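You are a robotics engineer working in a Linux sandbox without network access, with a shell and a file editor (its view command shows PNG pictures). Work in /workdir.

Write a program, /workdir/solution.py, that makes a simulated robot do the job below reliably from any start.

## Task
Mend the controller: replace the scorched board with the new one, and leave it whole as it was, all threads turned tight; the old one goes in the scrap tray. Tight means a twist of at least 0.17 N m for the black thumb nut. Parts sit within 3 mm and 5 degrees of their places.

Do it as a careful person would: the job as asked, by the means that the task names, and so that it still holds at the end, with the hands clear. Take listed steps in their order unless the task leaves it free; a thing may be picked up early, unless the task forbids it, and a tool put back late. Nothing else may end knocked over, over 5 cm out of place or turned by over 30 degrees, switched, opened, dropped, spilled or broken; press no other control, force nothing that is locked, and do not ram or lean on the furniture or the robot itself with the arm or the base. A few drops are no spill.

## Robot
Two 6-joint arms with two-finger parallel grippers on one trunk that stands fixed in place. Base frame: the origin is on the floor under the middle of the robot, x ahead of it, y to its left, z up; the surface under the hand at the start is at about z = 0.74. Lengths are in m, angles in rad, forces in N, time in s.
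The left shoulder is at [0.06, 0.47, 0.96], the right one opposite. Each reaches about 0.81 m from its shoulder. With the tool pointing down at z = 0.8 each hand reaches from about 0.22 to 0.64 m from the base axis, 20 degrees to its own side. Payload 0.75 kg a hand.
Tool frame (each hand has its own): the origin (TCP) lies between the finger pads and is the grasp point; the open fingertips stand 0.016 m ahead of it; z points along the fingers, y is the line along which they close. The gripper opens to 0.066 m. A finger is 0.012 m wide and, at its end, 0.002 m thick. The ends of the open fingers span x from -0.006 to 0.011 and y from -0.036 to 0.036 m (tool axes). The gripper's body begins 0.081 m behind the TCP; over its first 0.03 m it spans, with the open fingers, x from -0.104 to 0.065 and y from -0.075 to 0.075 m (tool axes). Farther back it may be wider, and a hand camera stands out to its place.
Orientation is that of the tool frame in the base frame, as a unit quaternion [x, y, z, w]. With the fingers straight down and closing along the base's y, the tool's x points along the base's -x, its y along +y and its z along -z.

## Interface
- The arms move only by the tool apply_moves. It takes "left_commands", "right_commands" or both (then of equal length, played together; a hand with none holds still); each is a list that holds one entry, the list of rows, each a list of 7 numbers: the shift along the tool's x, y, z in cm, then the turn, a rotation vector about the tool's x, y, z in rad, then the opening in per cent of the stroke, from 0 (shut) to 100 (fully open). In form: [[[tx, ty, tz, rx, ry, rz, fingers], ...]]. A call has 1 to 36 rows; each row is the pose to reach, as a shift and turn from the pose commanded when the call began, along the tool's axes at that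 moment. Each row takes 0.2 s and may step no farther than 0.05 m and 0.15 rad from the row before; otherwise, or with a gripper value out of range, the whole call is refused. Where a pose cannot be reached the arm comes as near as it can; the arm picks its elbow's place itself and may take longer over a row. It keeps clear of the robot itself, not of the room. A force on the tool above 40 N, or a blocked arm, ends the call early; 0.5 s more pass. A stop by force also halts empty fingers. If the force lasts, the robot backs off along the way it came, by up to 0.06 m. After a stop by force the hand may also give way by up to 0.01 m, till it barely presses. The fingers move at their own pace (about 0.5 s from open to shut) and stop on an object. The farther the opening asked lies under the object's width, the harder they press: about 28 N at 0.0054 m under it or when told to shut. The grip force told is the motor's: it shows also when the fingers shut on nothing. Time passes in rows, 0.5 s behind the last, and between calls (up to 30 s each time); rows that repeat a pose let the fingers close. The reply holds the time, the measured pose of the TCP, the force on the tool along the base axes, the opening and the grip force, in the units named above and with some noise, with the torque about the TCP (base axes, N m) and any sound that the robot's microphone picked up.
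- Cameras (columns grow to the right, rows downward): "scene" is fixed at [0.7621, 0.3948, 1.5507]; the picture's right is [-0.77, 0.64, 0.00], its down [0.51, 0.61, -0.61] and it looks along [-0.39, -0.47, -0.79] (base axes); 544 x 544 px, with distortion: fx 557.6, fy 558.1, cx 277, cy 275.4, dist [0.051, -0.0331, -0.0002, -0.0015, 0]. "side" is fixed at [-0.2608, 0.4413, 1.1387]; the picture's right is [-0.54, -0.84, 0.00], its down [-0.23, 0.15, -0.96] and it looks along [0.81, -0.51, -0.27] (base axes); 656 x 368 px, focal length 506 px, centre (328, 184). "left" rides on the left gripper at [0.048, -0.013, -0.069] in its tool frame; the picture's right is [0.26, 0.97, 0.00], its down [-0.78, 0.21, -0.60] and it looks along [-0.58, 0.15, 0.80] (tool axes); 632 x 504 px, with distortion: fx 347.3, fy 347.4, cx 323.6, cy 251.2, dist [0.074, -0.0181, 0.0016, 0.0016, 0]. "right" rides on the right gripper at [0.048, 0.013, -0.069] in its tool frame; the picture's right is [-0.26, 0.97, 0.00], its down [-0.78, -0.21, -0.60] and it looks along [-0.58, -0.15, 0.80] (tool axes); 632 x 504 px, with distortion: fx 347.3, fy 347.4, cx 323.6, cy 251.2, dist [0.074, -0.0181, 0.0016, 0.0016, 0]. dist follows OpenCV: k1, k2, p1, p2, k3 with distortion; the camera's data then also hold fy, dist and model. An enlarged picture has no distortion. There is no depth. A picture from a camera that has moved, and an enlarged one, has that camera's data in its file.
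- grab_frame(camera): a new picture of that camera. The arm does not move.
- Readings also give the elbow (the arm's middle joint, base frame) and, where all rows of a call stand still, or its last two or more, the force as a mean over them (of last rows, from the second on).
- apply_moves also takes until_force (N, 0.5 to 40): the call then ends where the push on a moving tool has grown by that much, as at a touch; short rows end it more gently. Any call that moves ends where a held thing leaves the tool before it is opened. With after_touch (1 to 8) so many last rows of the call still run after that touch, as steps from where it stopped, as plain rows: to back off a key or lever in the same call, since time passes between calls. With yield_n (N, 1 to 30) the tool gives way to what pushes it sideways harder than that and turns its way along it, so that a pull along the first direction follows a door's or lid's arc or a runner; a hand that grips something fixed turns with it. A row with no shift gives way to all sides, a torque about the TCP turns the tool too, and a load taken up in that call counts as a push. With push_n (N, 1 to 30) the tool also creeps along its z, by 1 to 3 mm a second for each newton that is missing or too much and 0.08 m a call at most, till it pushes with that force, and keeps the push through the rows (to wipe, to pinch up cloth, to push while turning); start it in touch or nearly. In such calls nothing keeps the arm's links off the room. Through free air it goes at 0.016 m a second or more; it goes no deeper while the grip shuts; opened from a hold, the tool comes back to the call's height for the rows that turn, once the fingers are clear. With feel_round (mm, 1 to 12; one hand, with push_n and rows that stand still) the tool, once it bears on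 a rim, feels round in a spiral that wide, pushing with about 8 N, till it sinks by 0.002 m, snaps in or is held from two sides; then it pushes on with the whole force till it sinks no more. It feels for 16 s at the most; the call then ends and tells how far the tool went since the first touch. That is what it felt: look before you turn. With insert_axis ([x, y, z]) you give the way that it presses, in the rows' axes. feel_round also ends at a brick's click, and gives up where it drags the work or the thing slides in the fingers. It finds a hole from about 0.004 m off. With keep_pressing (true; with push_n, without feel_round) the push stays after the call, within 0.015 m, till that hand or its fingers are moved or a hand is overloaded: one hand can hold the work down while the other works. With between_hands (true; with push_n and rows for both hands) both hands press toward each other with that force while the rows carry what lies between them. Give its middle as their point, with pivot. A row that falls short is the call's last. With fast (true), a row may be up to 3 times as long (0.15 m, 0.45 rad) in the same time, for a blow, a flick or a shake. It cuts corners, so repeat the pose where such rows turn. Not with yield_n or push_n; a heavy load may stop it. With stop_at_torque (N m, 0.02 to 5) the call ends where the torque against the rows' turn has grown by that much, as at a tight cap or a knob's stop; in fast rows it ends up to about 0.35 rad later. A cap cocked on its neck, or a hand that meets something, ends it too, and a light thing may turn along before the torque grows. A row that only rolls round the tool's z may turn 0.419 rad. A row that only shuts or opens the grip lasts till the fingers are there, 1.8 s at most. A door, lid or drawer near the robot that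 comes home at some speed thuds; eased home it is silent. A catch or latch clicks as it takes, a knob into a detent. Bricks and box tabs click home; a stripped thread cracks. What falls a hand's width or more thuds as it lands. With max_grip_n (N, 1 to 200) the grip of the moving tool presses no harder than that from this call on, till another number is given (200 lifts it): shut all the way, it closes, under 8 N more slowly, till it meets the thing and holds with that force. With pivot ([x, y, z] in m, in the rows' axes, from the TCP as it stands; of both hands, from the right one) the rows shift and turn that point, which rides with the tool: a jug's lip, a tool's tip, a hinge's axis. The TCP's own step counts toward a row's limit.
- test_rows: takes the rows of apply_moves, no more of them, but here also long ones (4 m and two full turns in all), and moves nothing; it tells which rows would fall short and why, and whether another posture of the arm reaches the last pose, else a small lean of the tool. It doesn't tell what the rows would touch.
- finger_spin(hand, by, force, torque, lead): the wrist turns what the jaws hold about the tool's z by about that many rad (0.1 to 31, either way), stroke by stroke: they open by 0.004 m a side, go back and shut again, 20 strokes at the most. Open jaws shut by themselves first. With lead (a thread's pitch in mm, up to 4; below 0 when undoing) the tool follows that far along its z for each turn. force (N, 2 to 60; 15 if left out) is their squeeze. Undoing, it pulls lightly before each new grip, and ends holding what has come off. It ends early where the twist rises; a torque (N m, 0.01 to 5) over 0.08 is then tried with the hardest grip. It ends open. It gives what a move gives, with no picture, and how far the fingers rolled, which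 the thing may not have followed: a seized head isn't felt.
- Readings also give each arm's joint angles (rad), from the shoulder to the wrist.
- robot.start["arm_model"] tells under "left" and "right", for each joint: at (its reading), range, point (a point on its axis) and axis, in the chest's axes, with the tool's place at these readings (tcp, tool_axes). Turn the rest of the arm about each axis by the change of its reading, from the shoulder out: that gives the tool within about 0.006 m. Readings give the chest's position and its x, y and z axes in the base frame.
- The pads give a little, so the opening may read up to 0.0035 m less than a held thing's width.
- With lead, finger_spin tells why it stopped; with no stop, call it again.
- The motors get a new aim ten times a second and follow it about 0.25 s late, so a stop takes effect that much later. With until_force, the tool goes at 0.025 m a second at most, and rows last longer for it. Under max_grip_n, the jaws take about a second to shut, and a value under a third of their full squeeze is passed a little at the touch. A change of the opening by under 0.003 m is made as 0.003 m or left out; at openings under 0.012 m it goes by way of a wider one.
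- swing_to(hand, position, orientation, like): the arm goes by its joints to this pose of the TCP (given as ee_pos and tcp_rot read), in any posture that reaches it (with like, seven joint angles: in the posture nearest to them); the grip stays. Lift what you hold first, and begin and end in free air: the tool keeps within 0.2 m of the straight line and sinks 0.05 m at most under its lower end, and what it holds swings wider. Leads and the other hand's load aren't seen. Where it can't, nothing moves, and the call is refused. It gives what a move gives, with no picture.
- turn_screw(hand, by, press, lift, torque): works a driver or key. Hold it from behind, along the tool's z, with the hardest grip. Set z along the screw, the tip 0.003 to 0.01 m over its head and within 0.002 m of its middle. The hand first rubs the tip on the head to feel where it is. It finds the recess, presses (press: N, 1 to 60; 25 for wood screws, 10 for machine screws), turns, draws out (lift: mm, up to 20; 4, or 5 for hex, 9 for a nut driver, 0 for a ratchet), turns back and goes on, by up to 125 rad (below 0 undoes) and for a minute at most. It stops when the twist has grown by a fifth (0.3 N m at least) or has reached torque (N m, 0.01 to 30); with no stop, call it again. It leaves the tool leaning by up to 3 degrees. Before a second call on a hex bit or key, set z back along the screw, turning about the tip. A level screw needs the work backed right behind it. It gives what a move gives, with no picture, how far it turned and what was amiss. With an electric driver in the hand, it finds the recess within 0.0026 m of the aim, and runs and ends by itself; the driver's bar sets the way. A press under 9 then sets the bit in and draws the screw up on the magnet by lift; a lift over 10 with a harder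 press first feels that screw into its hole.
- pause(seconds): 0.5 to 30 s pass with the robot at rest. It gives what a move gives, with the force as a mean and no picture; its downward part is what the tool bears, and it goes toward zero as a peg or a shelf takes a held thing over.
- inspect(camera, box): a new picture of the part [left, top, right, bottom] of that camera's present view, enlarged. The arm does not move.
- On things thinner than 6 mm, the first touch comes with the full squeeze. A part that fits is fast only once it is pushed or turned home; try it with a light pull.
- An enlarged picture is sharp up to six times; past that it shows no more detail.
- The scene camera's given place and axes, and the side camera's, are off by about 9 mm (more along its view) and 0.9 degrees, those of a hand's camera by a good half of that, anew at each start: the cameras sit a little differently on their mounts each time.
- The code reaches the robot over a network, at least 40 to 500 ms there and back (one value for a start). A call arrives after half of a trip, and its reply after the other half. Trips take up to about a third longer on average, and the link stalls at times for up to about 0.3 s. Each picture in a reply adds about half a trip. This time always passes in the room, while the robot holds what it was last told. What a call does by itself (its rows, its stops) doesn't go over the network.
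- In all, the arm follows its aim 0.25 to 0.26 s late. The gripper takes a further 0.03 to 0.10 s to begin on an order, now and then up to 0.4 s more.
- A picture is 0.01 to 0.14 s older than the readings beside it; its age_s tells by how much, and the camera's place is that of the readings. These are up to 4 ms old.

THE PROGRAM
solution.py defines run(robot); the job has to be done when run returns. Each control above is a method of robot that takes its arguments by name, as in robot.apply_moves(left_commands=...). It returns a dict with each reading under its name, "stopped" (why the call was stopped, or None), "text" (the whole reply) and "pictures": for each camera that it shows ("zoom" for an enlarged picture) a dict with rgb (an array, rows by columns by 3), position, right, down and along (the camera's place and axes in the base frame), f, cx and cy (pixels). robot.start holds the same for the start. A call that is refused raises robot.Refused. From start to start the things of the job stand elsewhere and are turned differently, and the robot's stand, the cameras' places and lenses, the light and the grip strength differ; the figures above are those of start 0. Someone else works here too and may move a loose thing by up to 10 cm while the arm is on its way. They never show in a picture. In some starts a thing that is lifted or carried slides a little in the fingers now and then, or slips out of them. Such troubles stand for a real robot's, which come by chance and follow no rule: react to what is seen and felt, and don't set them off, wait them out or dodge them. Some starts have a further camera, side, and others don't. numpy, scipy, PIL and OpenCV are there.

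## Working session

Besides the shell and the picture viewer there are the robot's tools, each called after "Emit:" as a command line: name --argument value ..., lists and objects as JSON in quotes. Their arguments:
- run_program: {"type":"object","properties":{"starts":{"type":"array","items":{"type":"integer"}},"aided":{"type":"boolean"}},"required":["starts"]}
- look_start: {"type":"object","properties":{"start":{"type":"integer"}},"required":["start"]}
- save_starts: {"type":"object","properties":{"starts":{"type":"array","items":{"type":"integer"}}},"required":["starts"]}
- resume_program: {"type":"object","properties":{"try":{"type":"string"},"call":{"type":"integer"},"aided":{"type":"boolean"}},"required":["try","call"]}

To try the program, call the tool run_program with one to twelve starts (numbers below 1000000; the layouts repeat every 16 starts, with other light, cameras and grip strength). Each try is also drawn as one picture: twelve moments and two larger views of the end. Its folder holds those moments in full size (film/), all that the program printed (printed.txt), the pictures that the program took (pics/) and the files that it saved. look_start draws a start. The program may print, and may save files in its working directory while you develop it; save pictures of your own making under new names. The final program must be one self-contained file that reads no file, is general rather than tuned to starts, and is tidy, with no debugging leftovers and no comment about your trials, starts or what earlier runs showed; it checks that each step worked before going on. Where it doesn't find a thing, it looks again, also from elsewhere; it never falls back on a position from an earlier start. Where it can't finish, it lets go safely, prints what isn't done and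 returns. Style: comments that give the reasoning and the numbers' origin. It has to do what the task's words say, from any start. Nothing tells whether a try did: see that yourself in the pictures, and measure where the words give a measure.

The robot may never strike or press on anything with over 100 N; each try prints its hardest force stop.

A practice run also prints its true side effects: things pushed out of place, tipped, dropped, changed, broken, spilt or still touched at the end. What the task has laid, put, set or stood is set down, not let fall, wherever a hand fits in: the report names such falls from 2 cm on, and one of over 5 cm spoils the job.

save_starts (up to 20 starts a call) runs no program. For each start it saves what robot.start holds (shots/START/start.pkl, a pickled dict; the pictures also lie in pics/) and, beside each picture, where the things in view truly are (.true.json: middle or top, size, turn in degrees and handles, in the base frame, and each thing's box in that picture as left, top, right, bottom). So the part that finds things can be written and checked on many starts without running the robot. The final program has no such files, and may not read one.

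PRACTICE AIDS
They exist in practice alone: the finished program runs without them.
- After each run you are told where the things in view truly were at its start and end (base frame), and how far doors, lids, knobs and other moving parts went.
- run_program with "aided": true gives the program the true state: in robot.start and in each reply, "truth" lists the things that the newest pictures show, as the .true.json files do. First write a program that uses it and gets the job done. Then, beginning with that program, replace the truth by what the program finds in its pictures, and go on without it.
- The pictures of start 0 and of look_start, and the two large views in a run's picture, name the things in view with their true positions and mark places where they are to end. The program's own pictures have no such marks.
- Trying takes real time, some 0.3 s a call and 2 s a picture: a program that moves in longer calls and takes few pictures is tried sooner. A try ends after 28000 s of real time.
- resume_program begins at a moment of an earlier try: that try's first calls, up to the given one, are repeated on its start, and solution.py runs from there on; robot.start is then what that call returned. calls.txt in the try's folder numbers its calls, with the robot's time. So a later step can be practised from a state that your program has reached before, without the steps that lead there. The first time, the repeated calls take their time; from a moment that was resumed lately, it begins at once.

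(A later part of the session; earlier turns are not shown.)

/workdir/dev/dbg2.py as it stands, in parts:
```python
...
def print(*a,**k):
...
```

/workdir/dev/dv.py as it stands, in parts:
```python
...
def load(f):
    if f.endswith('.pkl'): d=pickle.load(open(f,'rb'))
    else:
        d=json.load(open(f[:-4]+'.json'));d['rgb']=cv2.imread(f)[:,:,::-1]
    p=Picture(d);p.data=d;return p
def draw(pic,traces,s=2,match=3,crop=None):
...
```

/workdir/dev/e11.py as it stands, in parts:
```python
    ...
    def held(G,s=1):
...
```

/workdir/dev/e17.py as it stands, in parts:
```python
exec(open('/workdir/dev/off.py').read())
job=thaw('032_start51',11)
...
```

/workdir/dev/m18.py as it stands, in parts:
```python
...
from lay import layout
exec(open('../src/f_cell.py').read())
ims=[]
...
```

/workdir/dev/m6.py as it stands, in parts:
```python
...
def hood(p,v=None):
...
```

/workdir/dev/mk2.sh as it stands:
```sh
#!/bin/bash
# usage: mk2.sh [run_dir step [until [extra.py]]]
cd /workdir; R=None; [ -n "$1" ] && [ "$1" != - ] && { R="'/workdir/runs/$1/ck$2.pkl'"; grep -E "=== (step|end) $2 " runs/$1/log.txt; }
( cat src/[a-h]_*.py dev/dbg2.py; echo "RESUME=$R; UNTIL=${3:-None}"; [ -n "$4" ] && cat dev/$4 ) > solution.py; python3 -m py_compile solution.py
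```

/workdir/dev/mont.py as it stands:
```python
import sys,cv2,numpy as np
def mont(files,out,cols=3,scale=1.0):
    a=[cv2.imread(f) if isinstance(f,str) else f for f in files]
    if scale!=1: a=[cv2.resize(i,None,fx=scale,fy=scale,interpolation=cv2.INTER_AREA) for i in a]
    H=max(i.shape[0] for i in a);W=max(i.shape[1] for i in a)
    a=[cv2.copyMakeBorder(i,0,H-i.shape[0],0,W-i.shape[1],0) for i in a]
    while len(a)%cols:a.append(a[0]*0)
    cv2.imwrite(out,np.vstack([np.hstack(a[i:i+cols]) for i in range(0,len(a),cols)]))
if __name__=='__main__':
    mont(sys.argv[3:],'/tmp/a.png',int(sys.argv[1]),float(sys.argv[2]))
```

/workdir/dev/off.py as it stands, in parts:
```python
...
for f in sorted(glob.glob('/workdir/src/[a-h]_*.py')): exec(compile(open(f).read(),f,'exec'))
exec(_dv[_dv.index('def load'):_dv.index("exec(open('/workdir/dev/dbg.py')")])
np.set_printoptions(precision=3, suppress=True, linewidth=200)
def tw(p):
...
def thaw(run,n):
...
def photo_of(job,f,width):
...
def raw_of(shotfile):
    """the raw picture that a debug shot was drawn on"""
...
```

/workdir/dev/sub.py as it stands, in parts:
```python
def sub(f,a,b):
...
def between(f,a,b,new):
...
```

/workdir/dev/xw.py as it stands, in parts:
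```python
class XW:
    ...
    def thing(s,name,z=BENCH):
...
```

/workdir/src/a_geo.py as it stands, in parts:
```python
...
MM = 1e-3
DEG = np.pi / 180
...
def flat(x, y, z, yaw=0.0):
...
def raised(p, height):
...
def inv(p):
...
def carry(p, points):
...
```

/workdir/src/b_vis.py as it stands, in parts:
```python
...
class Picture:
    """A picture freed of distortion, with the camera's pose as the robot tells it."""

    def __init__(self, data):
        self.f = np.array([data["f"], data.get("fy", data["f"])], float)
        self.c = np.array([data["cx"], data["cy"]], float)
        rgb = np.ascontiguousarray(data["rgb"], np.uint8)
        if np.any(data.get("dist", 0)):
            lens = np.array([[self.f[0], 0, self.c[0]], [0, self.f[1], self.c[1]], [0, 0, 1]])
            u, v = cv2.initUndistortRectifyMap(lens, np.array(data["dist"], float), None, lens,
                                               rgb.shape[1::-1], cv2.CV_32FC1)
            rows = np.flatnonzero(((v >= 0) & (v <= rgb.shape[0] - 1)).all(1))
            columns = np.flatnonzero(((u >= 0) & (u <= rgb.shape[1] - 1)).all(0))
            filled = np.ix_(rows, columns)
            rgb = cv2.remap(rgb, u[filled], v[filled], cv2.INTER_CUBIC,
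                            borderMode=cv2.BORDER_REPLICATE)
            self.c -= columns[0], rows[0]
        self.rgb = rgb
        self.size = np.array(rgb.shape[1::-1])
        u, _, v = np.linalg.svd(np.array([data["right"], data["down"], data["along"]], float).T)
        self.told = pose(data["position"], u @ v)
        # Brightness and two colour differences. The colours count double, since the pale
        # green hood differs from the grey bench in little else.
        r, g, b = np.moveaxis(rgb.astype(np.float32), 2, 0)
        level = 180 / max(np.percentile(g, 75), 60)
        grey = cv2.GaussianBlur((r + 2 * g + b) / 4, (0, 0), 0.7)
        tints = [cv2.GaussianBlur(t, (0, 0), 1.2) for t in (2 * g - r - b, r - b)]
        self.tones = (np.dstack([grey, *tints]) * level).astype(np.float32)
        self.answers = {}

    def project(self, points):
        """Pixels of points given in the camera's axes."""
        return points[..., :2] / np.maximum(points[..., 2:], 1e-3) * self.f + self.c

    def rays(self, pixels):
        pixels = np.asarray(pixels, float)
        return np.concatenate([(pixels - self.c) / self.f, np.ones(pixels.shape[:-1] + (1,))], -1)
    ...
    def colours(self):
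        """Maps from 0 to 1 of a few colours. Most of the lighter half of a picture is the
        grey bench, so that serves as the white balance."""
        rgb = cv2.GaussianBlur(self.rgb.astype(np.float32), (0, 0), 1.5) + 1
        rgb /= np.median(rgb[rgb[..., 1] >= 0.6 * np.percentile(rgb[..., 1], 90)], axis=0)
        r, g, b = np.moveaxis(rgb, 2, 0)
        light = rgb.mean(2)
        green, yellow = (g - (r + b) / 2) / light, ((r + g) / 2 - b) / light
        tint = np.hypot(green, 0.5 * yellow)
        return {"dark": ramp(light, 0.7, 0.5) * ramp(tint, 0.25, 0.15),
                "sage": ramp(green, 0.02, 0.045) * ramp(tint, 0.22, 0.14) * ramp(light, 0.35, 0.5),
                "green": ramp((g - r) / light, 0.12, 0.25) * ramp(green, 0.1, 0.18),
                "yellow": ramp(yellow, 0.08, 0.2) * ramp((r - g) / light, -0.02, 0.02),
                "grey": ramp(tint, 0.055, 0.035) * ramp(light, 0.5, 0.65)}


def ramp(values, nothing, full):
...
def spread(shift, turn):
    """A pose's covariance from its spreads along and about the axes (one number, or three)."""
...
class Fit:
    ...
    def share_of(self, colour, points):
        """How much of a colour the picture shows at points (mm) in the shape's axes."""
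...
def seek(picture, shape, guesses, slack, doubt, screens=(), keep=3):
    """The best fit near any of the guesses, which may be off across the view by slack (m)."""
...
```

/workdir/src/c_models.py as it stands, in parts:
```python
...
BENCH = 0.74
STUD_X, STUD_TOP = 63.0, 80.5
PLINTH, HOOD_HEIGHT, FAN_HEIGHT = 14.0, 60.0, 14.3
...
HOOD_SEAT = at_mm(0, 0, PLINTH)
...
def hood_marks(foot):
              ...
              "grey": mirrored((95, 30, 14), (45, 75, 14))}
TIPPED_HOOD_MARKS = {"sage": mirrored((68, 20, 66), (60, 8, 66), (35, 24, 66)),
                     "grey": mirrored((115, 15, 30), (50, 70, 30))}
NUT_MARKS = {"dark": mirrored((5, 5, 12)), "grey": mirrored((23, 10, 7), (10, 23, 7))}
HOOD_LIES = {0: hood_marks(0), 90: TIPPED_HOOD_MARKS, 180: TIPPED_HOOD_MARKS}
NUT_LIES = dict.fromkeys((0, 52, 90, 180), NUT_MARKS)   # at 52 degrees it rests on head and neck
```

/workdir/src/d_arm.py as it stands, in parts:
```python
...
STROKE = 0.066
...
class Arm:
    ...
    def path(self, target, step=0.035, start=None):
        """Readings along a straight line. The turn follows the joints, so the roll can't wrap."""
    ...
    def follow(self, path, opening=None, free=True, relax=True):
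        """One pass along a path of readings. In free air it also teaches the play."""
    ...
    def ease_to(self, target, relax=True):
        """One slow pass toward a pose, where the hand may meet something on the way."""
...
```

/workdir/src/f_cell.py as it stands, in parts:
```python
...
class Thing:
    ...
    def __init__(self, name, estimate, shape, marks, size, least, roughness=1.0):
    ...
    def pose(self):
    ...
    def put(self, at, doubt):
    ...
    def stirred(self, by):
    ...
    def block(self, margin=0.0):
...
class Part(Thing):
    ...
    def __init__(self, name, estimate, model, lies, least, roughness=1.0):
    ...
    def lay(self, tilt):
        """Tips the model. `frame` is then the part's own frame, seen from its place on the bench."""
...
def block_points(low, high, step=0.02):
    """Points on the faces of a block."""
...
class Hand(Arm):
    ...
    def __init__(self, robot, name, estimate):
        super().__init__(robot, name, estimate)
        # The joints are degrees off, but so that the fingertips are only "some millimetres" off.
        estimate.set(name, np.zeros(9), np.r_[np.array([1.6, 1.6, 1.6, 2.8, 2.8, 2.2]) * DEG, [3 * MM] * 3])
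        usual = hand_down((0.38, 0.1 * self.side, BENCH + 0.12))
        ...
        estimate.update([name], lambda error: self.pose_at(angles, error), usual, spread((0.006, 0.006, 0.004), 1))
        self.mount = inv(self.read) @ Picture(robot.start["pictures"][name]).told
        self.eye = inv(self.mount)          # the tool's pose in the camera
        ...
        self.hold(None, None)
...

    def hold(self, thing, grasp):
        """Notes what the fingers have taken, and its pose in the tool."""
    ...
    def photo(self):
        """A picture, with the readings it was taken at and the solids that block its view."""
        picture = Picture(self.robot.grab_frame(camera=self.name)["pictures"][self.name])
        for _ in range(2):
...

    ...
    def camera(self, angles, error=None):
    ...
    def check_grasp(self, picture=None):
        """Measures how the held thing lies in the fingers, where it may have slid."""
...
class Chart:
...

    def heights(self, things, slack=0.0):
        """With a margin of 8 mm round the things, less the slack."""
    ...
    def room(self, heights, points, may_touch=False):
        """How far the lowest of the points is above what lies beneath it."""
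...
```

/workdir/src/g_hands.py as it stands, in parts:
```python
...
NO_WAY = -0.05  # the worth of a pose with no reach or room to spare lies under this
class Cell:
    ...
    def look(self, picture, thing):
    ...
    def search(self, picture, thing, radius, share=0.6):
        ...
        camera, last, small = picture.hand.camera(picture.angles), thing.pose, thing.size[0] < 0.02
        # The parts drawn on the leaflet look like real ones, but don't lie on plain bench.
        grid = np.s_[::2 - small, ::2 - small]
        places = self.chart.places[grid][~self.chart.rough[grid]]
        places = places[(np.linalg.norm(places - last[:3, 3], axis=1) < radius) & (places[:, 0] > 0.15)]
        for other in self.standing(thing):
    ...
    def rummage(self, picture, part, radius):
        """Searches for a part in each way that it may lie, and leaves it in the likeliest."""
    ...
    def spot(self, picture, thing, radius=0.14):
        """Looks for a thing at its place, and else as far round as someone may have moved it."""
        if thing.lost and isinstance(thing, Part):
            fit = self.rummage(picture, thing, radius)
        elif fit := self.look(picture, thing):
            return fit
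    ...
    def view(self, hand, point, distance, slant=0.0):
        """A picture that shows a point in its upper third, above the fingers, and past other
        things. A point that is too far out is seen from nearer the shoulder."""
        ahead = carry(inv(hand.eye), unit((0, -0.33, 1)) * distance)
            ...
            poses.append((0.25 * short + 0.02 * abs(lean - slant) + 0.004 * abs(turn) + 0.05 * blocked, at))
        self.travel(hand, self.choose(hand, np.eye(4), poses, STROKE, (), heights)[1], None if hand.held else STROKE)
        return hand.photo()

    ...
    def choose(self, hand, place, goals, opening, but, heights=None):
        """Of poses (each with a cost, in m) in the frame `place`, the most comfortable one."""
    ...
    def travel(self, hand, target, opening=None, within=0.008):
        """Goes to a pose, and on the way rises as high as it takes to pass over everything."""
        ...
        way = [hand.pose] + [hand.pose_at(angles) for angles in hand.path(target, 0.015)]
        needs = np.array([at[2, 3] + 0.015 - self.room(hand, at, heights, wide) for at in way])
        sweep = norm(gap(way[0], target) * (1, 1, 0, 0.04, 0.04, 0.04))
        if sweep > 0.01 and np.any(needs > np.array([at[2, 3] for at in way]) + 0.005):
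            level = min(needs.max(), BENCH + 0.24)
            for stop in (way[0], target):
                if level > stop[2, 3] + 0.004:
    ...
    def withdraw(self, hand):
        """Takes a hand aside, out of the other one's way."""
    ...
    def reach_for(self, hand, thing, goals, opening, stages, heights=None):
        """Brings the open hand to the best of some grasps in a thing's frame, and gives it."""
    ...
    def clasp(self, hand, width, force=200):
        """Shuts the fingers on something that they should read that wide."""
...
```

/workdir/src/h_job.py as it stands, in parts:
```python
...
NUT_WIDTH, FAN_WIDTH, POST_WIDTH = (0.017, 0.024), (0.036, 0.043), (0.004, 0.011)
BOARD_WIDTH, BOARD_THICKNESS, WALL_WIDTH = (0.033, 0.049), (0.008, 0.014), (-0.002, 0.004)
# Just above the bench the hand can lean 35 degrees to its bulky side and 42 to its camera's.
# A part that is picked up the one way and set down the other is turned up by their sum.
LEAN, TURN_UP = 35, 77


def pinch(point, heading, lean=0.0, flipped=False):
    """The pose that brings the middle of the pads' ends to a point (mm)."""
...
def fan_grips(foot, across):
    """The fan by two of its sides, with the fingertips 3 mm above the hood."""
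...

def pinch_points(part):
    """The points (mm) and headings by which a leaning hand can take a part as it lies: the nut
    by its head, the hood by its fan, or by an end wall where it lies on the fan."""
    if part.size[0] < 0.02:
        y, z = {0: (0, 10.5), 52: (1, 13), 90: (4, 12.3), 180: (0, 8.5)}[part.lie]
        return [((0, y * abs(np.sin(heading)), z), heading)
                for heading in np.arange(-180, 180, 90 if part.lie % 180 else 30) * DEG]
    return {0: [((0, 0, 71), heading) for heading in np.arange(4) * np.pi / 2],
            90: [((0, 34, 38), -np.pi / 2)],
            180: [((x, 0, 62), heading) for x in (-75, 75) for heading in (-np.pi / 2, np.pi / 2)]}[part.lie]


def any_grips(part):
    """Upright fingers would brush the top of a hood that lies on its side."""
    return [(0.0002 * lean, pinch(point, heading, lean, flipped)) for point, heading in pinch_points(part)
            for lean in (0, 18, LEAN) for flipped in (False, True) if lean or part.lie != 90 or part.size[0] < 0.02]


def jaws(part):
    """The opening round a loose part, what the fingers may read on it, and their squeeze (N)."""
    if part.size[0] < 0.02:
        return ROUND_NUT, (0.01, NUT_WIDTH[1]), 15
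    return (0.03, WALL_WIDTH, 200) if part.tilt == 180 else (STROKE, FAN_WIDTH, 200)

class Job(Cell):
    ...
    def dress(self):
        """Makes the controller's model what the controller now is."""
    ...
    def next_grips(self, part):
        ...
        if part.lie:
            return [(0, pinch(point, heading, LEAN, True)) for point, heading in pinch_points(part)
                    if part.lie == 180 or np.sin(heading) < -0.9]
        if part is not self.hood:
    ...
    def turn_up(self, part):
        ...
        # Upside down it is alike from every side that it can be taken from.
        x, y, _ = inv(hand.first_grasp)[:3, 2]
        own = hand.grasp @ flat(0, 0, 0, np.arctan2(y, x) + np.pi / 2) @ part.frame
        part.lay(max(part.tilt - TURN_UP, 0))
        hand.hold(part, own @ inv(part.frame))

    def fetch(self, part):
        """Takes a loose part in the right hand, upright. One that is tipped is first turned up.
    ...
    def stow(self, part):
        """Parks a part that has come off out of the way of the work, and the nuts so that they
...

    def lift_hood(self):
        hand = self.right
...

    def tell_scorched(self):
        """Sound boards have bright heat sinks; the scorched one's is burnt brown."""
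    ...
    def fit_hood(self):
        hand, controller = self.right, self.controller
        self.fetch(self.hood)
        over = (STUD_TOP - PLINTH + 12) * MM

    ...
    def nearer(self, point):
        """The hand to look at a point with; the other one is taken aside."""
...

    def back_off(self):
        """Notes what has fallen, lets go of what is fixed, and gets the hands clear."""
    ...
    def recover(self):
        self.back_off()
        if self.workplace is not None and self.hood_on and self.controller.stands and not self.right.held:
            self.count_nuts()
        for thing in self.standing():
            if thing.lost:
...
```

View /tmp/a.png

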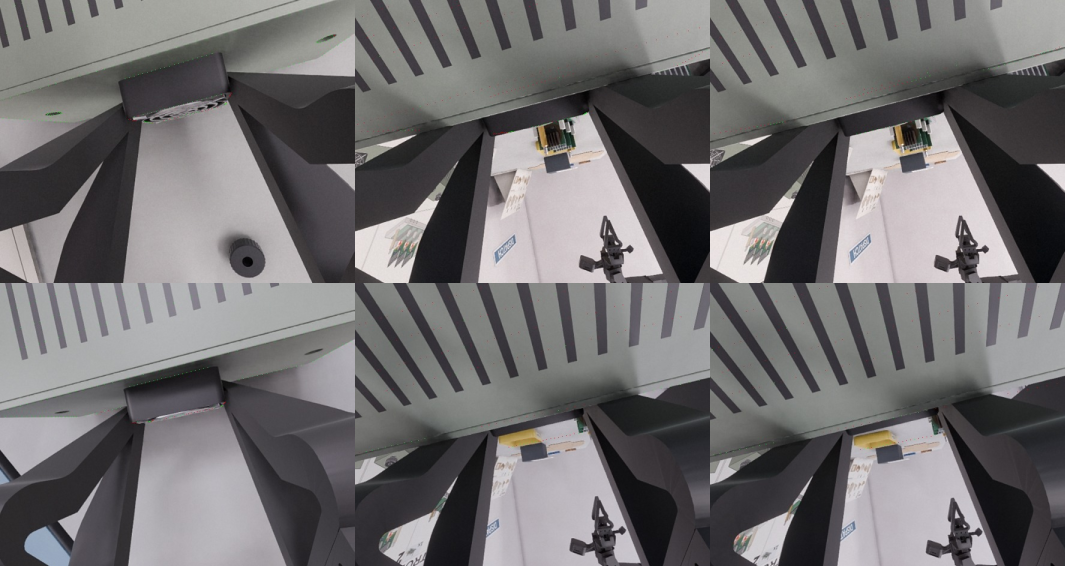

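```bash
cd /workdir; cp -r src old/src5; cat dev/sub.py; cat > /tmp/e.py <<'EOF'
exec(open('/workdir/dev/sub.py').read())
sub('f_cell.py','''        # The parts drawn on the leaflet look like real ones, but don't lie on plain bench.
        grid = np.s_[::2 - small, ::2 - small]
        places = self.chart.places[grid][~self.chart.rough[grid]]
''','''        # The parts drawn on the leaflet look like real ones, but don't lie on the bench.
        grid = np.s_[::2 - small, ::2 - small]
        places = self.chart.places[grid][self.chart.bench()[grid]]
''')
sub('e_world.py','''    def heights(self, things, slack=0.0):''','''    def bench(self):
        """Where a thing may lie: next to what is known to be bare or, until that is known, anywhere."""
        return ~self.rough & (self.unknown < (0.05 if self.bare.any() else 1))

    def heights(self, things, slack=0.0):''')
sub('f_cell.py','''        """Looks for a thing at its place, and else as far round as someone may have moved it."""
        if thing.lost''','''        """Looks for a thing at its place, and else as far round as someone may have moved it."""
        if picture is None:
            return None
        if thing.lost''')
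sub('f_cell.py','''        things. A point that is too far out is seen from nearer the shoulder."""''','''        things. A point that is too far out is seen from nearer the shoulder, or not at all."""''')
sub('f_cell.py','''        self.travel(hand, self.choose(hand, np.eye(4), poses, STROKE, (), heights)[1], None if hand.held else STROKE)
        return hand.photo()''','''        worth, at = self.choose(hand, np.eye(4), poses, STROKE, (), heights)
        if worth < 1.5 * NO_WAY:
            return None
        self.travel(hand, at, None if hand.held else STROKE)
        return hand.photo()''')
sub('f_cell.py','''        needs = np.array([at[2, 3] + 0.015 - self.room(hand, at, heights, wide) for at in way])
''','''        needs = np.array([at[2, 3] + 0.015 - self.room(hand, at, heights, wide) for at in way])
        if hand.held:
            corners = carry(hand.grasp, block_points(*hand.held.block(), 1))
            needs = np.maximum(needs, [at[2, 3] + 0.008 + BENCH - carry(at, corners)[:, 2].min() for at in way])
''')
sub('c_models.py','''HOOD_LIES = {0: hood_marks(0), 90: TIPPED_HOOD_MARKS, 180: TIPPED_HOOD_MARKS}
NUT_LIES = dict.fromkeys((0, 52, 90, 180), NUT_MARKS)   # at 52 degrees it rests on head and neck
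''','''# At 132 degrees the hood rests on the edges of its top and its fan; at 52 the nut on head and neck.
HOOD_LIES = {0: hood_marks(0), **dict.fromkeys((90, 132, 180), TIPPED_HOOD_MARKS)}
NUT_LIES = dict.fromkeys((0, 52, 90, 180), NUT_MARKS)
''')
between('h_job.py','# Just above the bench the hand can lean','def pinch(point','''# Just above the bench the hand can lean 35 degrees to its bulky side and 42 to its camera's.
# A part that is picked up the one way and set down the other is turned up by their sum.
LEAN, BACK_LEAN = 35, 42


''')
between('h_job.py','def pinch_points(part)','def jaws(part)','''def pinch_points(part):
    """The points (mm), headings and leans by which a hand can take a part as it lies: the nut by
    its head, the hood by its fan, or by an end wall where it lies on the fan."""
    leans = 0, 18, LEAN
    if part.size[0] < 0.02:
        y, z = {0: (0, 10.5), 52: (1, 13), 90: (4, 12.3), 180: (0, 8.5)}[part.lie]
        return [((0, y * abs(np.sin(heading)), z), heading, leans)
                for heading in np.arange(-180, 180, 90 if part.lie % 180 else 30) * DEG]
    # Other leans than these would brush the hood's walls.
    return {0: [((0, 0, 71), heading, leans) for heading in np.arange(4) * np.pi / 2],
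            90: [((0, 34, 38), -np.pi / 2, leans[1:])],
            132: [((x, -26, 51), -np.pi / 2, (-18, 0)) for x in (-75, 75)],
            180: [((x, 0, 62), heading, leans) for x in (-75, 75) for heading in (-np.pi / 2, np.pi / 2)]}[part.lie]


def any_grips(part):
    return [(0.0002 * abs(lean), pinch(point, heading, lean, flipped))
            for point, heading, leans in pinch_points(part) for lean in leans for flipped in (False, True)]


''')
sub('h_job.py','if part.tilt == 180 else (STROKE','if part.tilt > 90 else (STROKE')
sub('h_job.py','''            return [(0, pinch(point, heading, LEAN, True)) for point, heading in pinch_points(part)
''','''            return [(0, pinch(point, heading, max(leans), True)) for point, heading, leans in pinch_points(part)
''')
sub('h_job.py','''        x, y, _ = inv(hand.first_grasp)[:3, 2]
        own = hand.grasp @ flat(0, 0, 0, np.arctan2(y, x) + np.pi / 2) @ part.frame
        part.lay(max(part.tilt - TURN_UP, 0))
''','''        x, y, z = inv(hand.first_grasp)[:3, 0]
        own = hand.grasp @ flat(0, 0, 0, np.arctan2(y, x) + np.pi / 2) @ part.frame
        part.lay(max(part.tilt - round(np.arcsin(z) / DEG) - BACK_LEAN, 0))
''')
between('h_job.py','    def lift_hood(self):','    def tell_scorched','''    def raise_hood(self):
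        """Takes it by the fan and straight up, until its rim is over the studs."""
        hand = self.right
        self.withdraw(self.left)
        grip = self.reach_for(hand, self.controller, fan_grips(PLINTH, False), STROKE,
                              [(0.06, 0.006), (0.022, 0.002), (0, 0.0008)])
        self.clasp(hand, FAN_WIDTH)
        self.hood.lay(0)
        hand.hold(self.hood, inv(grip) @ HOOD_SEAT)
        self.hood_on = False
        self.dress()
        start = hand.pose
        hand.ease_to(raised(start, 0.012), relax=False)
        hand.follow(hand.path(raised(start, (STUD_TOP - PLINTH + 16) * MM), 0.01), free=False)
        self.controller.stirred(0.001)
        hand.check_grasp()

    def lift_hood(self):
        if self.hood_on:
            self.raise_hood()
        self.stow(self.hood)

''')
sub('h_job.py','''        self.fetch(self.hood)
        over =''','''        if self.hood_on:    # but not known to be seated
            self.raise_hood()
        elif hand.held is not self.hood or self.hood.tilt or self.hood.lost:
            self.fetch(self.hood)
        over =''')
sub('h_job.py','''    def back_off(self):''','''    def check_hood(self):
        """A hood that has got away may have fallen over the studs."""
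        picture = self.view(self.nearer(self.controller.middle), self.controller.middle, 0.25)
        self.hood_on = True
        self.dress()
        self.controller.stirred(0.003)
        if picture and self.look(picture, self.controller):
            self.hood.stands = self.hood.lost = False
        else:
            self.hood_on = False
            self.dress()

    def back_off(self):''')
sub('h_job.py','''        self.back_off()
        if self.workplace is not None and''','''        self.back_off()
        if self.hood.lost:
            self.check_hood()
        if self.workplace is not None and''')
EOF
python3 /tmp/e.py; grep -n "TURN_UP" src/*; python3 - <<'EOF'
exec(open('/workdir/dev/off.py').read())
p=pinch((0,0,0),-np.pi/2,35,True);print(p[:3,0],np.degrees(np.arcsin(p[2,0])))
job=thaw('044_start0',4)
job.hood.lies=HOOD_LIES
print(job.hood.pose[:3,3] if 'hood' in job.estimate else None)
job.hood.put(flat(0.4155,-0.3657,BENCH),0.03);job.hood.lost=True;job.hood_on=False;job.dress()
for s in ('s059_c209_NONE.jpg','s060_c211_NONE.jpg'):
    f=raw_of('/workdir/runs/044_start0/'+s);pic=photo_of(job,f,0.066)
    fit=job.rummage(pic,job.hood,0.3)
    if fit: print(job.hood.tilt,tw(job.right.camera(pic.angles)@fit.seen))
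EOF
```

```text
def sub(f,a,b):
    f='/workdir/src/'+f if not f.startswith('/') else f
    s=open(f).read(); assert s.count(a)==1,(f,s.count(a),a); open(f,'w').write(s.replace(a,b))
def between(f,a,b,new):
    f='/workdir/src/'+f
    s=open(f).read(); i=s.index(a); j=s.index(b,i) if b else len(s); open(f,'w').write(s[:i]+new+s[j:])
src/h_job.py:17:LEAN, TURN_UP = 35, 77
src/h_job.py:289:        part.lay(max(part.tilt - TURN_UP, 0))
[ 0.    -0.819  0.574] 35.0
None
  lies hood {0: None, 90: None, 180: None}
  lies hood {0: None, 90: None, 180: None}Traceback (most recent call last):
  File "/tmp/e.py", line 2, in <module>
    sub('f_cell.py','''        # The parts drawn on the leaflet look like real ones, but don't lie on plain bench.
    ~~~^^^^^^^^^^^^^^^^^^^^^^^^^^^^^^^^^^^^^^^^^^^^^^^^^^^^^^^^^^^^^^^^^^^^^^^^^^^^^^^^^^^^^^^^^^^^^^^^^^^^^^^^^^^
            grid = np.s_[::2 - small, ::2 - small]
            ^^^^^^^^^^^^^^^^^^^^^^^^^^^^^^^^^^^^^^
    ...<3 lines>...
            places = self.chart.places[grid][self.chart.bench()[grid]]
            ^^^^^^^^^^^^^^^^^^^^^^^^^^^^^^^^^^^^^^^^^^^^^^^^^^^^^^^^^^
    ''')
    ^^^^
  File "<string>", line 3, in sub
AssertionError: ('/workdir/src/f_cell.py', 0, "        # The parts drawn on the leaflet look like real ones, but don't lie on plain bench.\n        grid = np.s_[::2 - small, ::2 - small]\n        places = self.chart.places[grid][~self.chart.rough[grid]]\n")
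```

```bash
cd /workdir; grep -n "drawn on the leaflet" -A3 src/*.py | cut -c1-150
```

```text
src/g_hands.py:84:        # The parts drawn on the leaflet look like real ones, but don't lie on plain bench.
src/g_hands.py-85-        grid = np.s_[::2 - small, ::2 - small]
src/g_hands.py-86-        places = self.chart.places[grid][~self.chart.rough[grid]]
src/g_hands.py-87-        places = places[(np.linalg.norm(places - last[:3, 3], axis=1) < radius) & (places[:, 0] > 0.15)]
```

```bash
cd /workdir; sed -i "s/sub('f_cell.py'/sub('g_hands.py'/; s/sub('e_world.py'/sub('f_cell.py'/" /tmp/e.py; python3 /tmp/e.py; grep -n "TURN_UP" src/*; python3 - <<'EOF'
exec(open('/workdir/dev/off.py').read())
job=thaw('044_start0',4)
job.hood.lies=HOOD_LIES
job.hood.put(flat(0.4155,-0.3657,BENCH),0.03);job.hood.lost=True;job.hood_on=False;job.dress()
for s in ('s059_c209_NONE.jpg','s060_c211_NONE.jpg'):
    f=raw_of('/workdir/runs/044_start0/'+s);pic=photo_of(job,f,0.066)
    fit=job.rummage(pic,job.hood,0.3)
    if fit: print(job.hood.tilt,tw(job.right.camera(pic.angles)@fit.seen))
EOF
```

```text
  lies hood {0: None, 90: None, 132: None, 180: None}
  lies hood {0: None, 90: None, 132: None, 180: None}
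```

```bash
cd /workdir; python3 - <<'EOF'
exec(open('/workdir/dev/off.py').read())
job=thaw('044_start0',4)
job.hood.lies=HOOD_LIES
job.hood.put(flat(0.4155,-0.3657,BENCH),0.03);job.hood.lost=True;job.hood_on=False;job.dress()
out=[]
for s in ('s059_c209_NONE.jpg','s060_c211_NONE.jpg'):
    f=raw_of('/workdir/runs/044_start0/'+s);pic=photo_of(job,f,0.066)
    job.hood.lay(132);cam=job.right.camera(pic.angles)
    im=np.ascontiguousarray(pic.rgb[:,:,::-1])
    best=None
    for yaw in (0,np.pi):
        g=inv(cam)@flat(0.418,-0.28,BENCH,yaw)
        fit=seek(pic,job.hood.shape,[g@flat(0,0,0,t) for t in (-.07,0,.07)],0.03,spread(0.012,0.05),pic.fingers)
        print(yaw,fit.share,fit.count,tw(cam@fit.seen))
        if best is None or fit.merit>best.merit: best=fit
    for p,h in zip(best.trace.pixels,best.hits): cv2.circle(im,(int(p[0]),int(p[1])),1,(0,255,0) if h else (0,0,255))
    c=pic.colours;m=(np.dstack([c['grey'],c['sage'],c['dark']])*255).astype(np.uint8)
    for col,pts in job.hood.marks.items():
        print(col,best.share_of(col,pts))
        for p in pic.project(carry(best.seen,np.array(pts)*MM)): cv2.circle(m,(int(p[0]),int(p[1])),3,(255,255,255))
    out.append(np.hstack([im,m])[:300])
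cv2.imwrite('/tmp/a.png',np.vstack(out))
EOF
```

```text
0 0.799405646359584 308 [415.2 -286.6 738.4 | 1.0 0.8 -0.7]
3.141592653589793 0.3289665211062591 127 [427.3 -290.0 730.3 | -10.3 0.5 178.3]
sage 0.5335550904273987
grey 0.4942193627357483
0 0.7357512953367875 213 [415.7 -285.3 738.6 | 1.3 0.3 -0.6]
3.141592653589793 0.5666666666666667 96 [419.1 -294.9 741.3 | -1.1 -0.8 178.8]
sage 0.5237647891044617
grey 0.75
```

View /tmp/a.png

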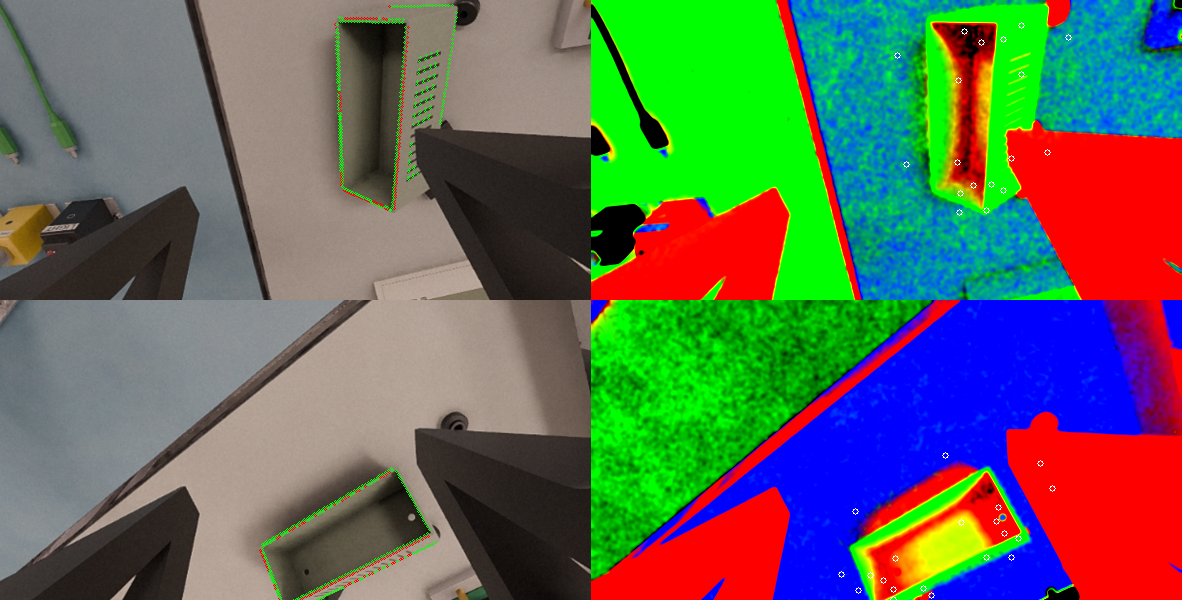

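```bash
cd /workdir; python3 - <<'EOF'
exec(open('/workdir/dev/off.py').read())
for run in ('044_start0','044_start1','044_start4'):
    fs=sorted(glob.glob('/workdir/runs/%s/pics/*_right.png'%run));W=[]
    for f in fs:
        rgb=cv2.imread(f)[::4,::4,::-1].astype(float)+1
        w=np.median(rgb[rgb[...,1]>=0.6*np.percentile(rgb[...,1],90)],axis=0);W.append([w[0]/w[1],w[2]/w[1],w[1]])
    W=np.array(W);print(run,len(W));print(np.percentile(W,[0,10,25,50,75,90,100],axis=0).T);print(W[:6,:2].T)
EOF
```

```text
044_start0 68
[[  1.034   1.1     1.104   1.111   1.115   1.118   1.134]
 [  0.878   0.91    0.914   0.924   0.931   0.941   0.986]
 [134.    139.    144.75  151.    157.    164.3   185.   ]]
[[1.118 1.117 1.114 1.116 1.111 1.118]
 [0.934 0.952 0.956 0.938 0.928 0.941]]
044_start1 57
[[  0.939   0.994   1.      1.      1.006   1.011   1.011]
 [  1.011   1.019   1.028   1.034   1.038   1.047   1.104]
 [154.    162.6   168.    177.    185.    192.4   203.   ]]
[[1.011 1.005 1.005 1.006 1.005 1.005]
 [1.032 1.041 1.038 1.046 1.027 1.036]]
044_start4 126
[[  0.972   0.993   1.006   1.012   1.018   1.022   1.03 ]
 [  0.978   1.018   1.03    1.035   1.04    1.05    1.066]
 [132.    148.5   156.25  164.    171.    177.5   191.   ]]
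[[1.018 1.013 1.017 1.019 1.011 1.017]
 [1.036 1.052 1.051 1.05  1.034 1.039]]
```

```bash
cd /workdir; cat > /tmp/e.py <<'EOF'
exec(open('/workdir/dev/sub.py').read())
sub('b_vis.py','''    def __init__(self, data):
''','''    def __init__(self, data, casts):
''')
sub('b_vis.py','''        self.answers = {}

''','''        self.answers = {}
        # Most of the lighter half of a picture is the grey bench, so that serves as white.
        some = rgb[::4, ::4] + 1.0
        self.white = np.median(some[some[..., 1] >= 0.6 * np.percentile(some[..., 1], 90)], axis=0)
        self.casts = casts      # the tint of that white in all pictures of this camera
        casts.append(self.white / self.white[1])

''')
between('b_vis.py','        """Maps from 0 to 1 of a few colours.','        r, g, b = np.moveaxis(rgb, 2, 0)\n        light','''        """Maps from 0 to 1 of a few colours. The light varies the white by a per cent or two;
        where it is off by more, something other than the bench fills the picture."""
        usual = np.median(self.casts, axis=0)
        rgb = cv2.GaussianBlur(self.rgb.astype(np.float32), (0, 0), 1.5) + 1
        rgb /= np.clip(self.white, *np.outer((0.98, 1.02), usual * self.white[1]))
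''')
sub('b_vis.py','''                "green": ramp(''','''                "olive": ramp(green, 0.02, 0.045) * ramp(tint, 0.4, 0.3) * ramp(light, 0.1, 0.18),
                "green": ramp(''')
sub('c_models.py','TIPPED_HOOD_MARKS = {"sage"','TIPPED_HOOD_MARKS = {"olive"')
sub('f_cell.py','''        self.mount = inv(self.read) @ Picture(robot.start["pictures"][name]).told''','''        self.casts = []
        self.mount = inv(self.read) @ Picture(robot.start["pictures"][name], self.casts).told''')
sub('f_cell.py','''["pictures"][self.name])''','''["pictures"][self.name], self.casts)''')
EOF
python3 /tmp/e.py; grep -n "Picture(" dev/dv.py dev/off.py; sed -i 's/Picture(d)/Picture(d,CASTS)/' dev/dv.py; sed -n '/^def load/,/^def [a-z]*(/p' dev/dv.py | head -12
```

```text
dev/dv.py:11:    p=Picture(d);p.data=d;return p
def load(f):
    if f.endswith('.pkl'): d=pickle.load(open(f,'rb'))
    else:
        d=json.load(open(f[:-4]+'.json'));d['rgb']=cv2.imread(f)[:,:,::-1]
    p=Picture(d,CASTS);p.data=d;return p
def draw(pic,traces,s=2,match=3,crop=None):
```

```bash
cd /workdir; sed -i 's/^def load(f):/_casts={}\ndef load(f):/; s/Picture(d,CASTS)/Picture(d,_casts.setdefault((os.path.dirname(f),f.split("_")[-1]),[]))/' dev/dv.py; sed -i "s/exec(_dv\[_dv.index('def load')/exec(_dv[_dv.index('_casts={}')/" dev/off.py; python3 - <<'EOF'
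exec(open('/workdir/dev/off.py').read())
job=thaw('044_start0',4)
job.hood.lies=HOOD_LIES
job.hood.put(flat(0.4155,-0.3657,BENCH),0.03);job.hood.lost=True;job.hood_on=False;job.dress()
for s in sorted(glob.glob('/workdir/runs/044_start0/s0[56]*NONE*'))[:7]:
    f=raw_of(s);pic=photo_of(job,f,0.066)
    fit=job.rummage(pic,job.hood,0.3)
    if fit: print(job.hood.tilt,tw(pic.hand.camera(pic.angles)@fit.seen))
EOF
```

```text
  lies hood {0: None, 90: None, 132: None, 180: None}
  lies hood {0: None, 90: None, 132: '0.71/206', 180: None}
132 [415.3 -285.0 737.0 | 0.6 0.6 -0.0]
  lies hood {0: None, 90: None, 132: None, 180: None}
  lies hood {0: None, 90: None, 132: '0.83/316', 180: '0.53/188'}
132 [417.2 -285.6 739.6 | 1.2 -0.1 -0.9]
  lies hood {0: None, 90: None, 132: '0.73/265', 180: None}
132 [408.8 -286.2 738.4 | 1.0 -0.0 -0.6]
  lies hood {0: None, 90: None, 132: None, 180: None}
  lies hood {0: None, 90: None, 132: None, 180: None}
```

```bash
cd /workdir; dev/mk2.sh - 0 5 x_drop.py
```

```text
(no output)
```

Emit:
run_program --starts '[0,2,4,5,6,7]'

```text
start 0: the program ran to its end; ended at 429 s after 189 calls; force stops 0; side effects: none; picture: runs/045_start0/film.png
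truly, at the start (base frame, m): controller base middle [0.443, -0.081, 0.78], turned -23.0 degrees; fan hood middle [0.443, -0.081, 0.791], turned -23.0 degrees; board middle [0.493, -0.225, 0.773], turned -54.0 degrees; black thumb nut middle [0.385, -0.056, 0.821], turned -23.0 degrees; black thumb nut middle [0.501, -0.105, 0.821], turned -23.0 degrees; scrap top [0.445, 0.23, 0.744], turned -90.0 degrees; scrap tray middle [0.445, 0.23, 0.754], turned -90.0 degrees; card rest middle [0.491, -0.222, 0.751], turned -54.0 degrees; controller leaflet middle [0.716, -0.065, 0.873], turned -78.0 degrees
truly, at the end (base frame, m): controller base middle [0.353, -0.056, 0.78], turned -90.0 degrees; fan hood middle [0.438, -0.058, 0.773], turned 74.0 degrees; board middle [0.353, -0.025, 0.781], turned -90.0 degrees; board middle [0.353, -0.057, 0.781], turned -90.0 degrees; board middle [0.493, -0.225, 0.773], turned -54.0 degrees; black thumb nut middle [0.383, -0.275, 0.747], turned 109.0 degrees; black thumb nut middle [0.424, -0.202, 0.749], turned 83.0 degrees; scorched board middle [0.353, -0.089, 0.781], turned -90.0 degrees; scrap top [0.445, 0.23, 0.744], turned -90.0 degrees; card rest middle [0.491, -0.222, 0.751], turned -54.0 degrees; scrap tray middle [0.445, 0.23, 0.754], turned -90.0 degrees; controller leaflet middle [0.716, -0.065, 0.873], turned -78.0 degrees; label feeder middle [0.476, 0.6, 0.777], turned -90.0 degrees
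FAILED at step 4

start 2: the program ran to its end; ended at 1318 s after 601 calls; force stops 0; side effects: dr nut0 is still touched; picture: runs/045_start2/film.png
truly, at the start (base frame, m): controller base middle [0.412, -0.073, 0.78], turned -60.0 degrees; fan hood middle [0.412, -0.073, 0.791], turned -60.0 degrees; board middle [0.254, -0.2, 0.773], turned -95.0 degrees; black thumb nut middle [0.381, -0.019, 0.821], turned -60.0 degrees; black thumb nut middle [0.444, -0.128, 0.821], turned -60.0 degrees; scrap top [0.395, 0.23, 0.744], turned -90.0 degrees; scrap tray middle [0.395, 0.23, 0.754], turned -90.0 degrees; card rest middle [0.254, -0.197, 0.751], turned -95.0 degrees; controller leaflet middle [0.653, -0.087, 0.873], turned -88.0 degrees
truly, at the end (base frame, m): controller base middle [0.38, -0.042, 0.78], turned -76.0 degrees; fan hood middle [0.479, -0.298, 0.777], turned -90.0 degrees; board middle [0.372, -0.012, 0.781], turned -76.0 degrees; board middle [0.38, -0.043, 0.781], turned -76.0 degrees; board middle [0.254, -0.2, 0.773], turned -95.0 degrees; black thumb nut middle [0.36, -0.348, 0.767], turned 166.0 degrees; black thumb nut middle [0.374, -0.229, 0.747], turned 140.0 degrees; scorched board middle [0.388, -0.074, 0.781], turned -76.0 degrees; scrap top [0.395, 0.23, 0.744], turned -90.0 degrees; card rest middle [0.254, -0.197, 0.751], turned -95.0 degrees; scrap tray middle [0.395, 0.23, 0.754], turned -90.0 degrees; label middle [0.393, 0.6, 0.815], turned -90.0 degrees; label feeder middle [0.426, 0.6, 0.777], turned -90.0 degrees; controller leaflet middle [0.653, -0.087, 0.873], turned -88.0 degrees
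FAILED at step 5

start 4: the program ran to its end; ended at 1571 s after 813 calls; force stops 4, the hardest at 48 N; side effects: dr nut1 is still touched; picture: runs/045_start4/film.png
truly, at the start (base frame, m): controller base middle [0.444, 0.057, 0.78], turned -93.0 degrees; fan hood middle [0.444, 0.057, 0.791], turned -93.0 degrees; board middle [0.467, -0.112, 0.773], turned -110.0 degrees; black thumb nut middle [0.446, 0.12, 0.821], turned -93.0 degrees; black thumb nut middle [0.441, -0.006, 0.821], turned -93.0 degrees; scrap top [0.495, 0.28, 0.744], turned -90.0 degrees; scrap tray middle [0.495, 0.28, 0.754], turned -90.0 degrees; card rest middle [0.468, -0.109, 0.751], turned -110.0 degrees; controller leaflet middle [0.631, -0.095, 0.873], turned -88.0 degrees
truly, at the end (base frame, m): controller base middle [0.304, -0.008, 0.78], turned -88.0 degrees; fan hood middle [0.357, -0.196, 0.777], turned -30.0 degrees; board middle [0.303, 0.023, 0.781], turned -88.0 degrees; board middle [0.304, -0.009, 0.781], turned -88.0 degrees; board middle [0.467, -0.112, 0.773], turned -110.0 degrees; black thumb nut middle [0.461, -0.302, 0.747], turned -46.0 degrees; black thumb nut middle [0.281, -0.229, 0.767], turned -75.0 degrees; scorched board middle [0.305, -0.041, 0.781], turned -88.0 degrees; scrap top [0.495, 0.28, 0.744], turned -90.0 degrees; card rest middle [0.468, -0.109, 0.751], turned -110.0 degrees; scrap tray middle [0.495, 0.28, 0.754], turned -90.0 degrees; controller leaflet middle [0.631, -0.095, 0.873], turned -88.0 degrees; label feeder middle [0.526, 0.65, 0.777], turned -90.0 degrees
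FAILED at step 5

start 5: the program ran to its end; ended at 993 s after 473 calls; force stops 0; side effects: dr nut1 is still touched; picture: runs/045_start5/film.png
truly, at the start (base frame, m): controller base middle [0.311, -0.047, 0.78], turned -66.0 degrees; fan hood middle [0.311, -0.047, 0.791], turned -66.0 degrees; board middle [0.425, -0.197, 0.773], turned -97.0 degrees; black thumb nut middle [0.285, 0.011, 0.821], turned -66.0 degrees; black thumb nut middle [0.336, -0.105, 0.821], turned -66.0 degrees; scrap top [0.395, 0.23, 0.744], turned -90.0 degrees; scrap tray middle [0.395, 0.23, 0.754], turned -90.0 degrees; card rest middle [0.425, -0.194, 0.751], turned -97.0 degrees; controller leaflet middle [0.635, 0.075, 0.873], turned -105.0 degrees
truly, at the end (base frame, m): controller base middle [0.31, -0.038, 0.78], turned -92.0 degrees; fan hood middle [0.354, -0.314, 0.777], turned 179.0 degrees; board middle [0.311, -0.007, 0.781], turned -92.0 degrees; board middle [0.31, -0.039, 0.781], turned -92.0 degrees; board middle [0.425, -0.197, 0.773], turned -96.0 degrees; black thumb nut middle [0.262, -0.198, 0.747], turned -75.0 degrees; black thumb nut middle [0.563, -0.244, 0.763], turned -114.0 degrees; scorched board middle [0.309, -0.071, 0.781], turned -92.0 degrees; scrap top [0.395, 0.23, 0.744], turned -90.0 degrees; card rest middle [0.426, -0.193, 0.751], turned -96.0 degrees; scrap tray middle [0.395, 0.23, 0.754], turned -90.0 degrees; controller leaflet middle [0.662, 0.064, 0.873], turned -97.0 degrees; label middle [0.393, 0.6, 0.815], turned -90.0 degrees; label feeder middle [0.426, 0.6, 0.777], turned -90.0 degrees
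FAILED at step 5

start 6: the program ran to its end; ended at 447 s after 201 calls; force stops 0; side effects: none; picture: runs/045_start6/film.png
truly, at the start (base frame, m): controller base middle [0.316, -0.054, 0.78], turned -70.0 degrees; fan hood middle [0.316, -0.054, 0.791], turned -70.0 degrees; board middle [0.504, -0.277, 0.773], turned -94.0 degrees; black thumb nut middle [0.295, 0.005, 0.821], turned -70.0 degrees; black thumb nut middle [0.337, -0.114, 0.821], turned -70.0 degrees; scrap top [0.472, 0.049, 0.744], turned 87.0 degrees; card rest middle [0.504, -0.273, 0.751], turned -94.0 degrees; scrap tray middle [0.472, 0.049, 0.754], turned 87.0 degrees
truly, at the end (base frame, m): controller base middle [0.312, -0.052, 0.78], turned -71.0 degrees; fan hood middle [0.522, -0.218, 0.773], turned -4.0 degrees; board middle [0.302, -0.023, 0.781], turned -71.0 degrees; board middle [0.313, -0.053, 0.781], turned -71.0 degrees; board middle [0.505, -0.28, 0.773], turned -94.0 degrees; black thumb nut middle [0.365, -0.209, 0.747], turned 168.0 degrees; black thumb nut middle [0.292, -0.202, 0.747], turned -152.0 degrees; scorched board middle [0.323, -0.083, 0.781], turned -71.0 degrees; scrap top [0.472, 0.049, 0.744], turned 87.0 degrees; card rest middle [0.504, -0.276, 0.751], turned -94.0 degrees; scrap tray middle [0.472, 0.049, 0.754], turned 87.0 degrees; label middle [0.443, 0.55, 0.815], turned -90.0 degrees; controller leaflet middle [0.73, -0.002, 0.873], turned -74.0 degrees; label feeder middle [0.476, 0.55, 0.777], turned -90.0 degrees
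FAILED at step 4

start 7: the program ran to its end; ended at 1025 s after 512 calls; force stops 0; side effects: dr nut0 is still touched; picture: runs/045_start7/film.png
truly, at the start (base frame, m): controller base middle [0.423, 0.056, 0.78], turned -95.0 degrees; fan hood middle [0.423, 0.056, 0.791], turned -95.0 degrees; board middle [0.554, -0.113, 0.773], turned -73.0 degrees; black thumb nut middle [0.428, 0.119, 0.821], turned -95.0 degrees; black thumb nut middle [0.417, -0.007, 0.821], turned -95.0 degrees; scrap top [0.545, 0.33, 0.744], turned -90.0 degrees; scrap tray middle [0.545, 0.33, 0.754], turned -90.0 degrees; card rest middle [0.553, -0.109, 0.751], turned -73.0 degrees
truly, at the end (base frame, m): controller base middle [0.342, -0.024, 0.78], turned -90.0 degrees; fan hood middle [0.415, -0.238, 0.777], turned -179.0 degrees; board middle [0.342, 0.007, 0.781], turned -90.0 degrees; board middle [0.342, -0.025, 0.781], turned -90.0 degrees; board middle [0.554, -0.113, 0.773], turned -73.0 degrees; black thumb nut middle [0.468, 0.013, 0.758], turned 136.0 degrees; black thumb nut middle [0.433, -0.13, 0.747], turned -124.0 degrees; scorched board middle [0.342, -0.057, 0.781], turned -90.0 degrees; scrap top [0.545, 0.33, 0.744], turned -90.0 degrees; card rest middle [0.553, -0.109, 0.751], turned -73.0 degrees; scrap tray middle [0.545, 0.33, 0.754], turned -90.0 degrees; controller leaflet middle [0.831, 0.129, 0.873], turned -96.0 degrees
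FAILED at step 5
```

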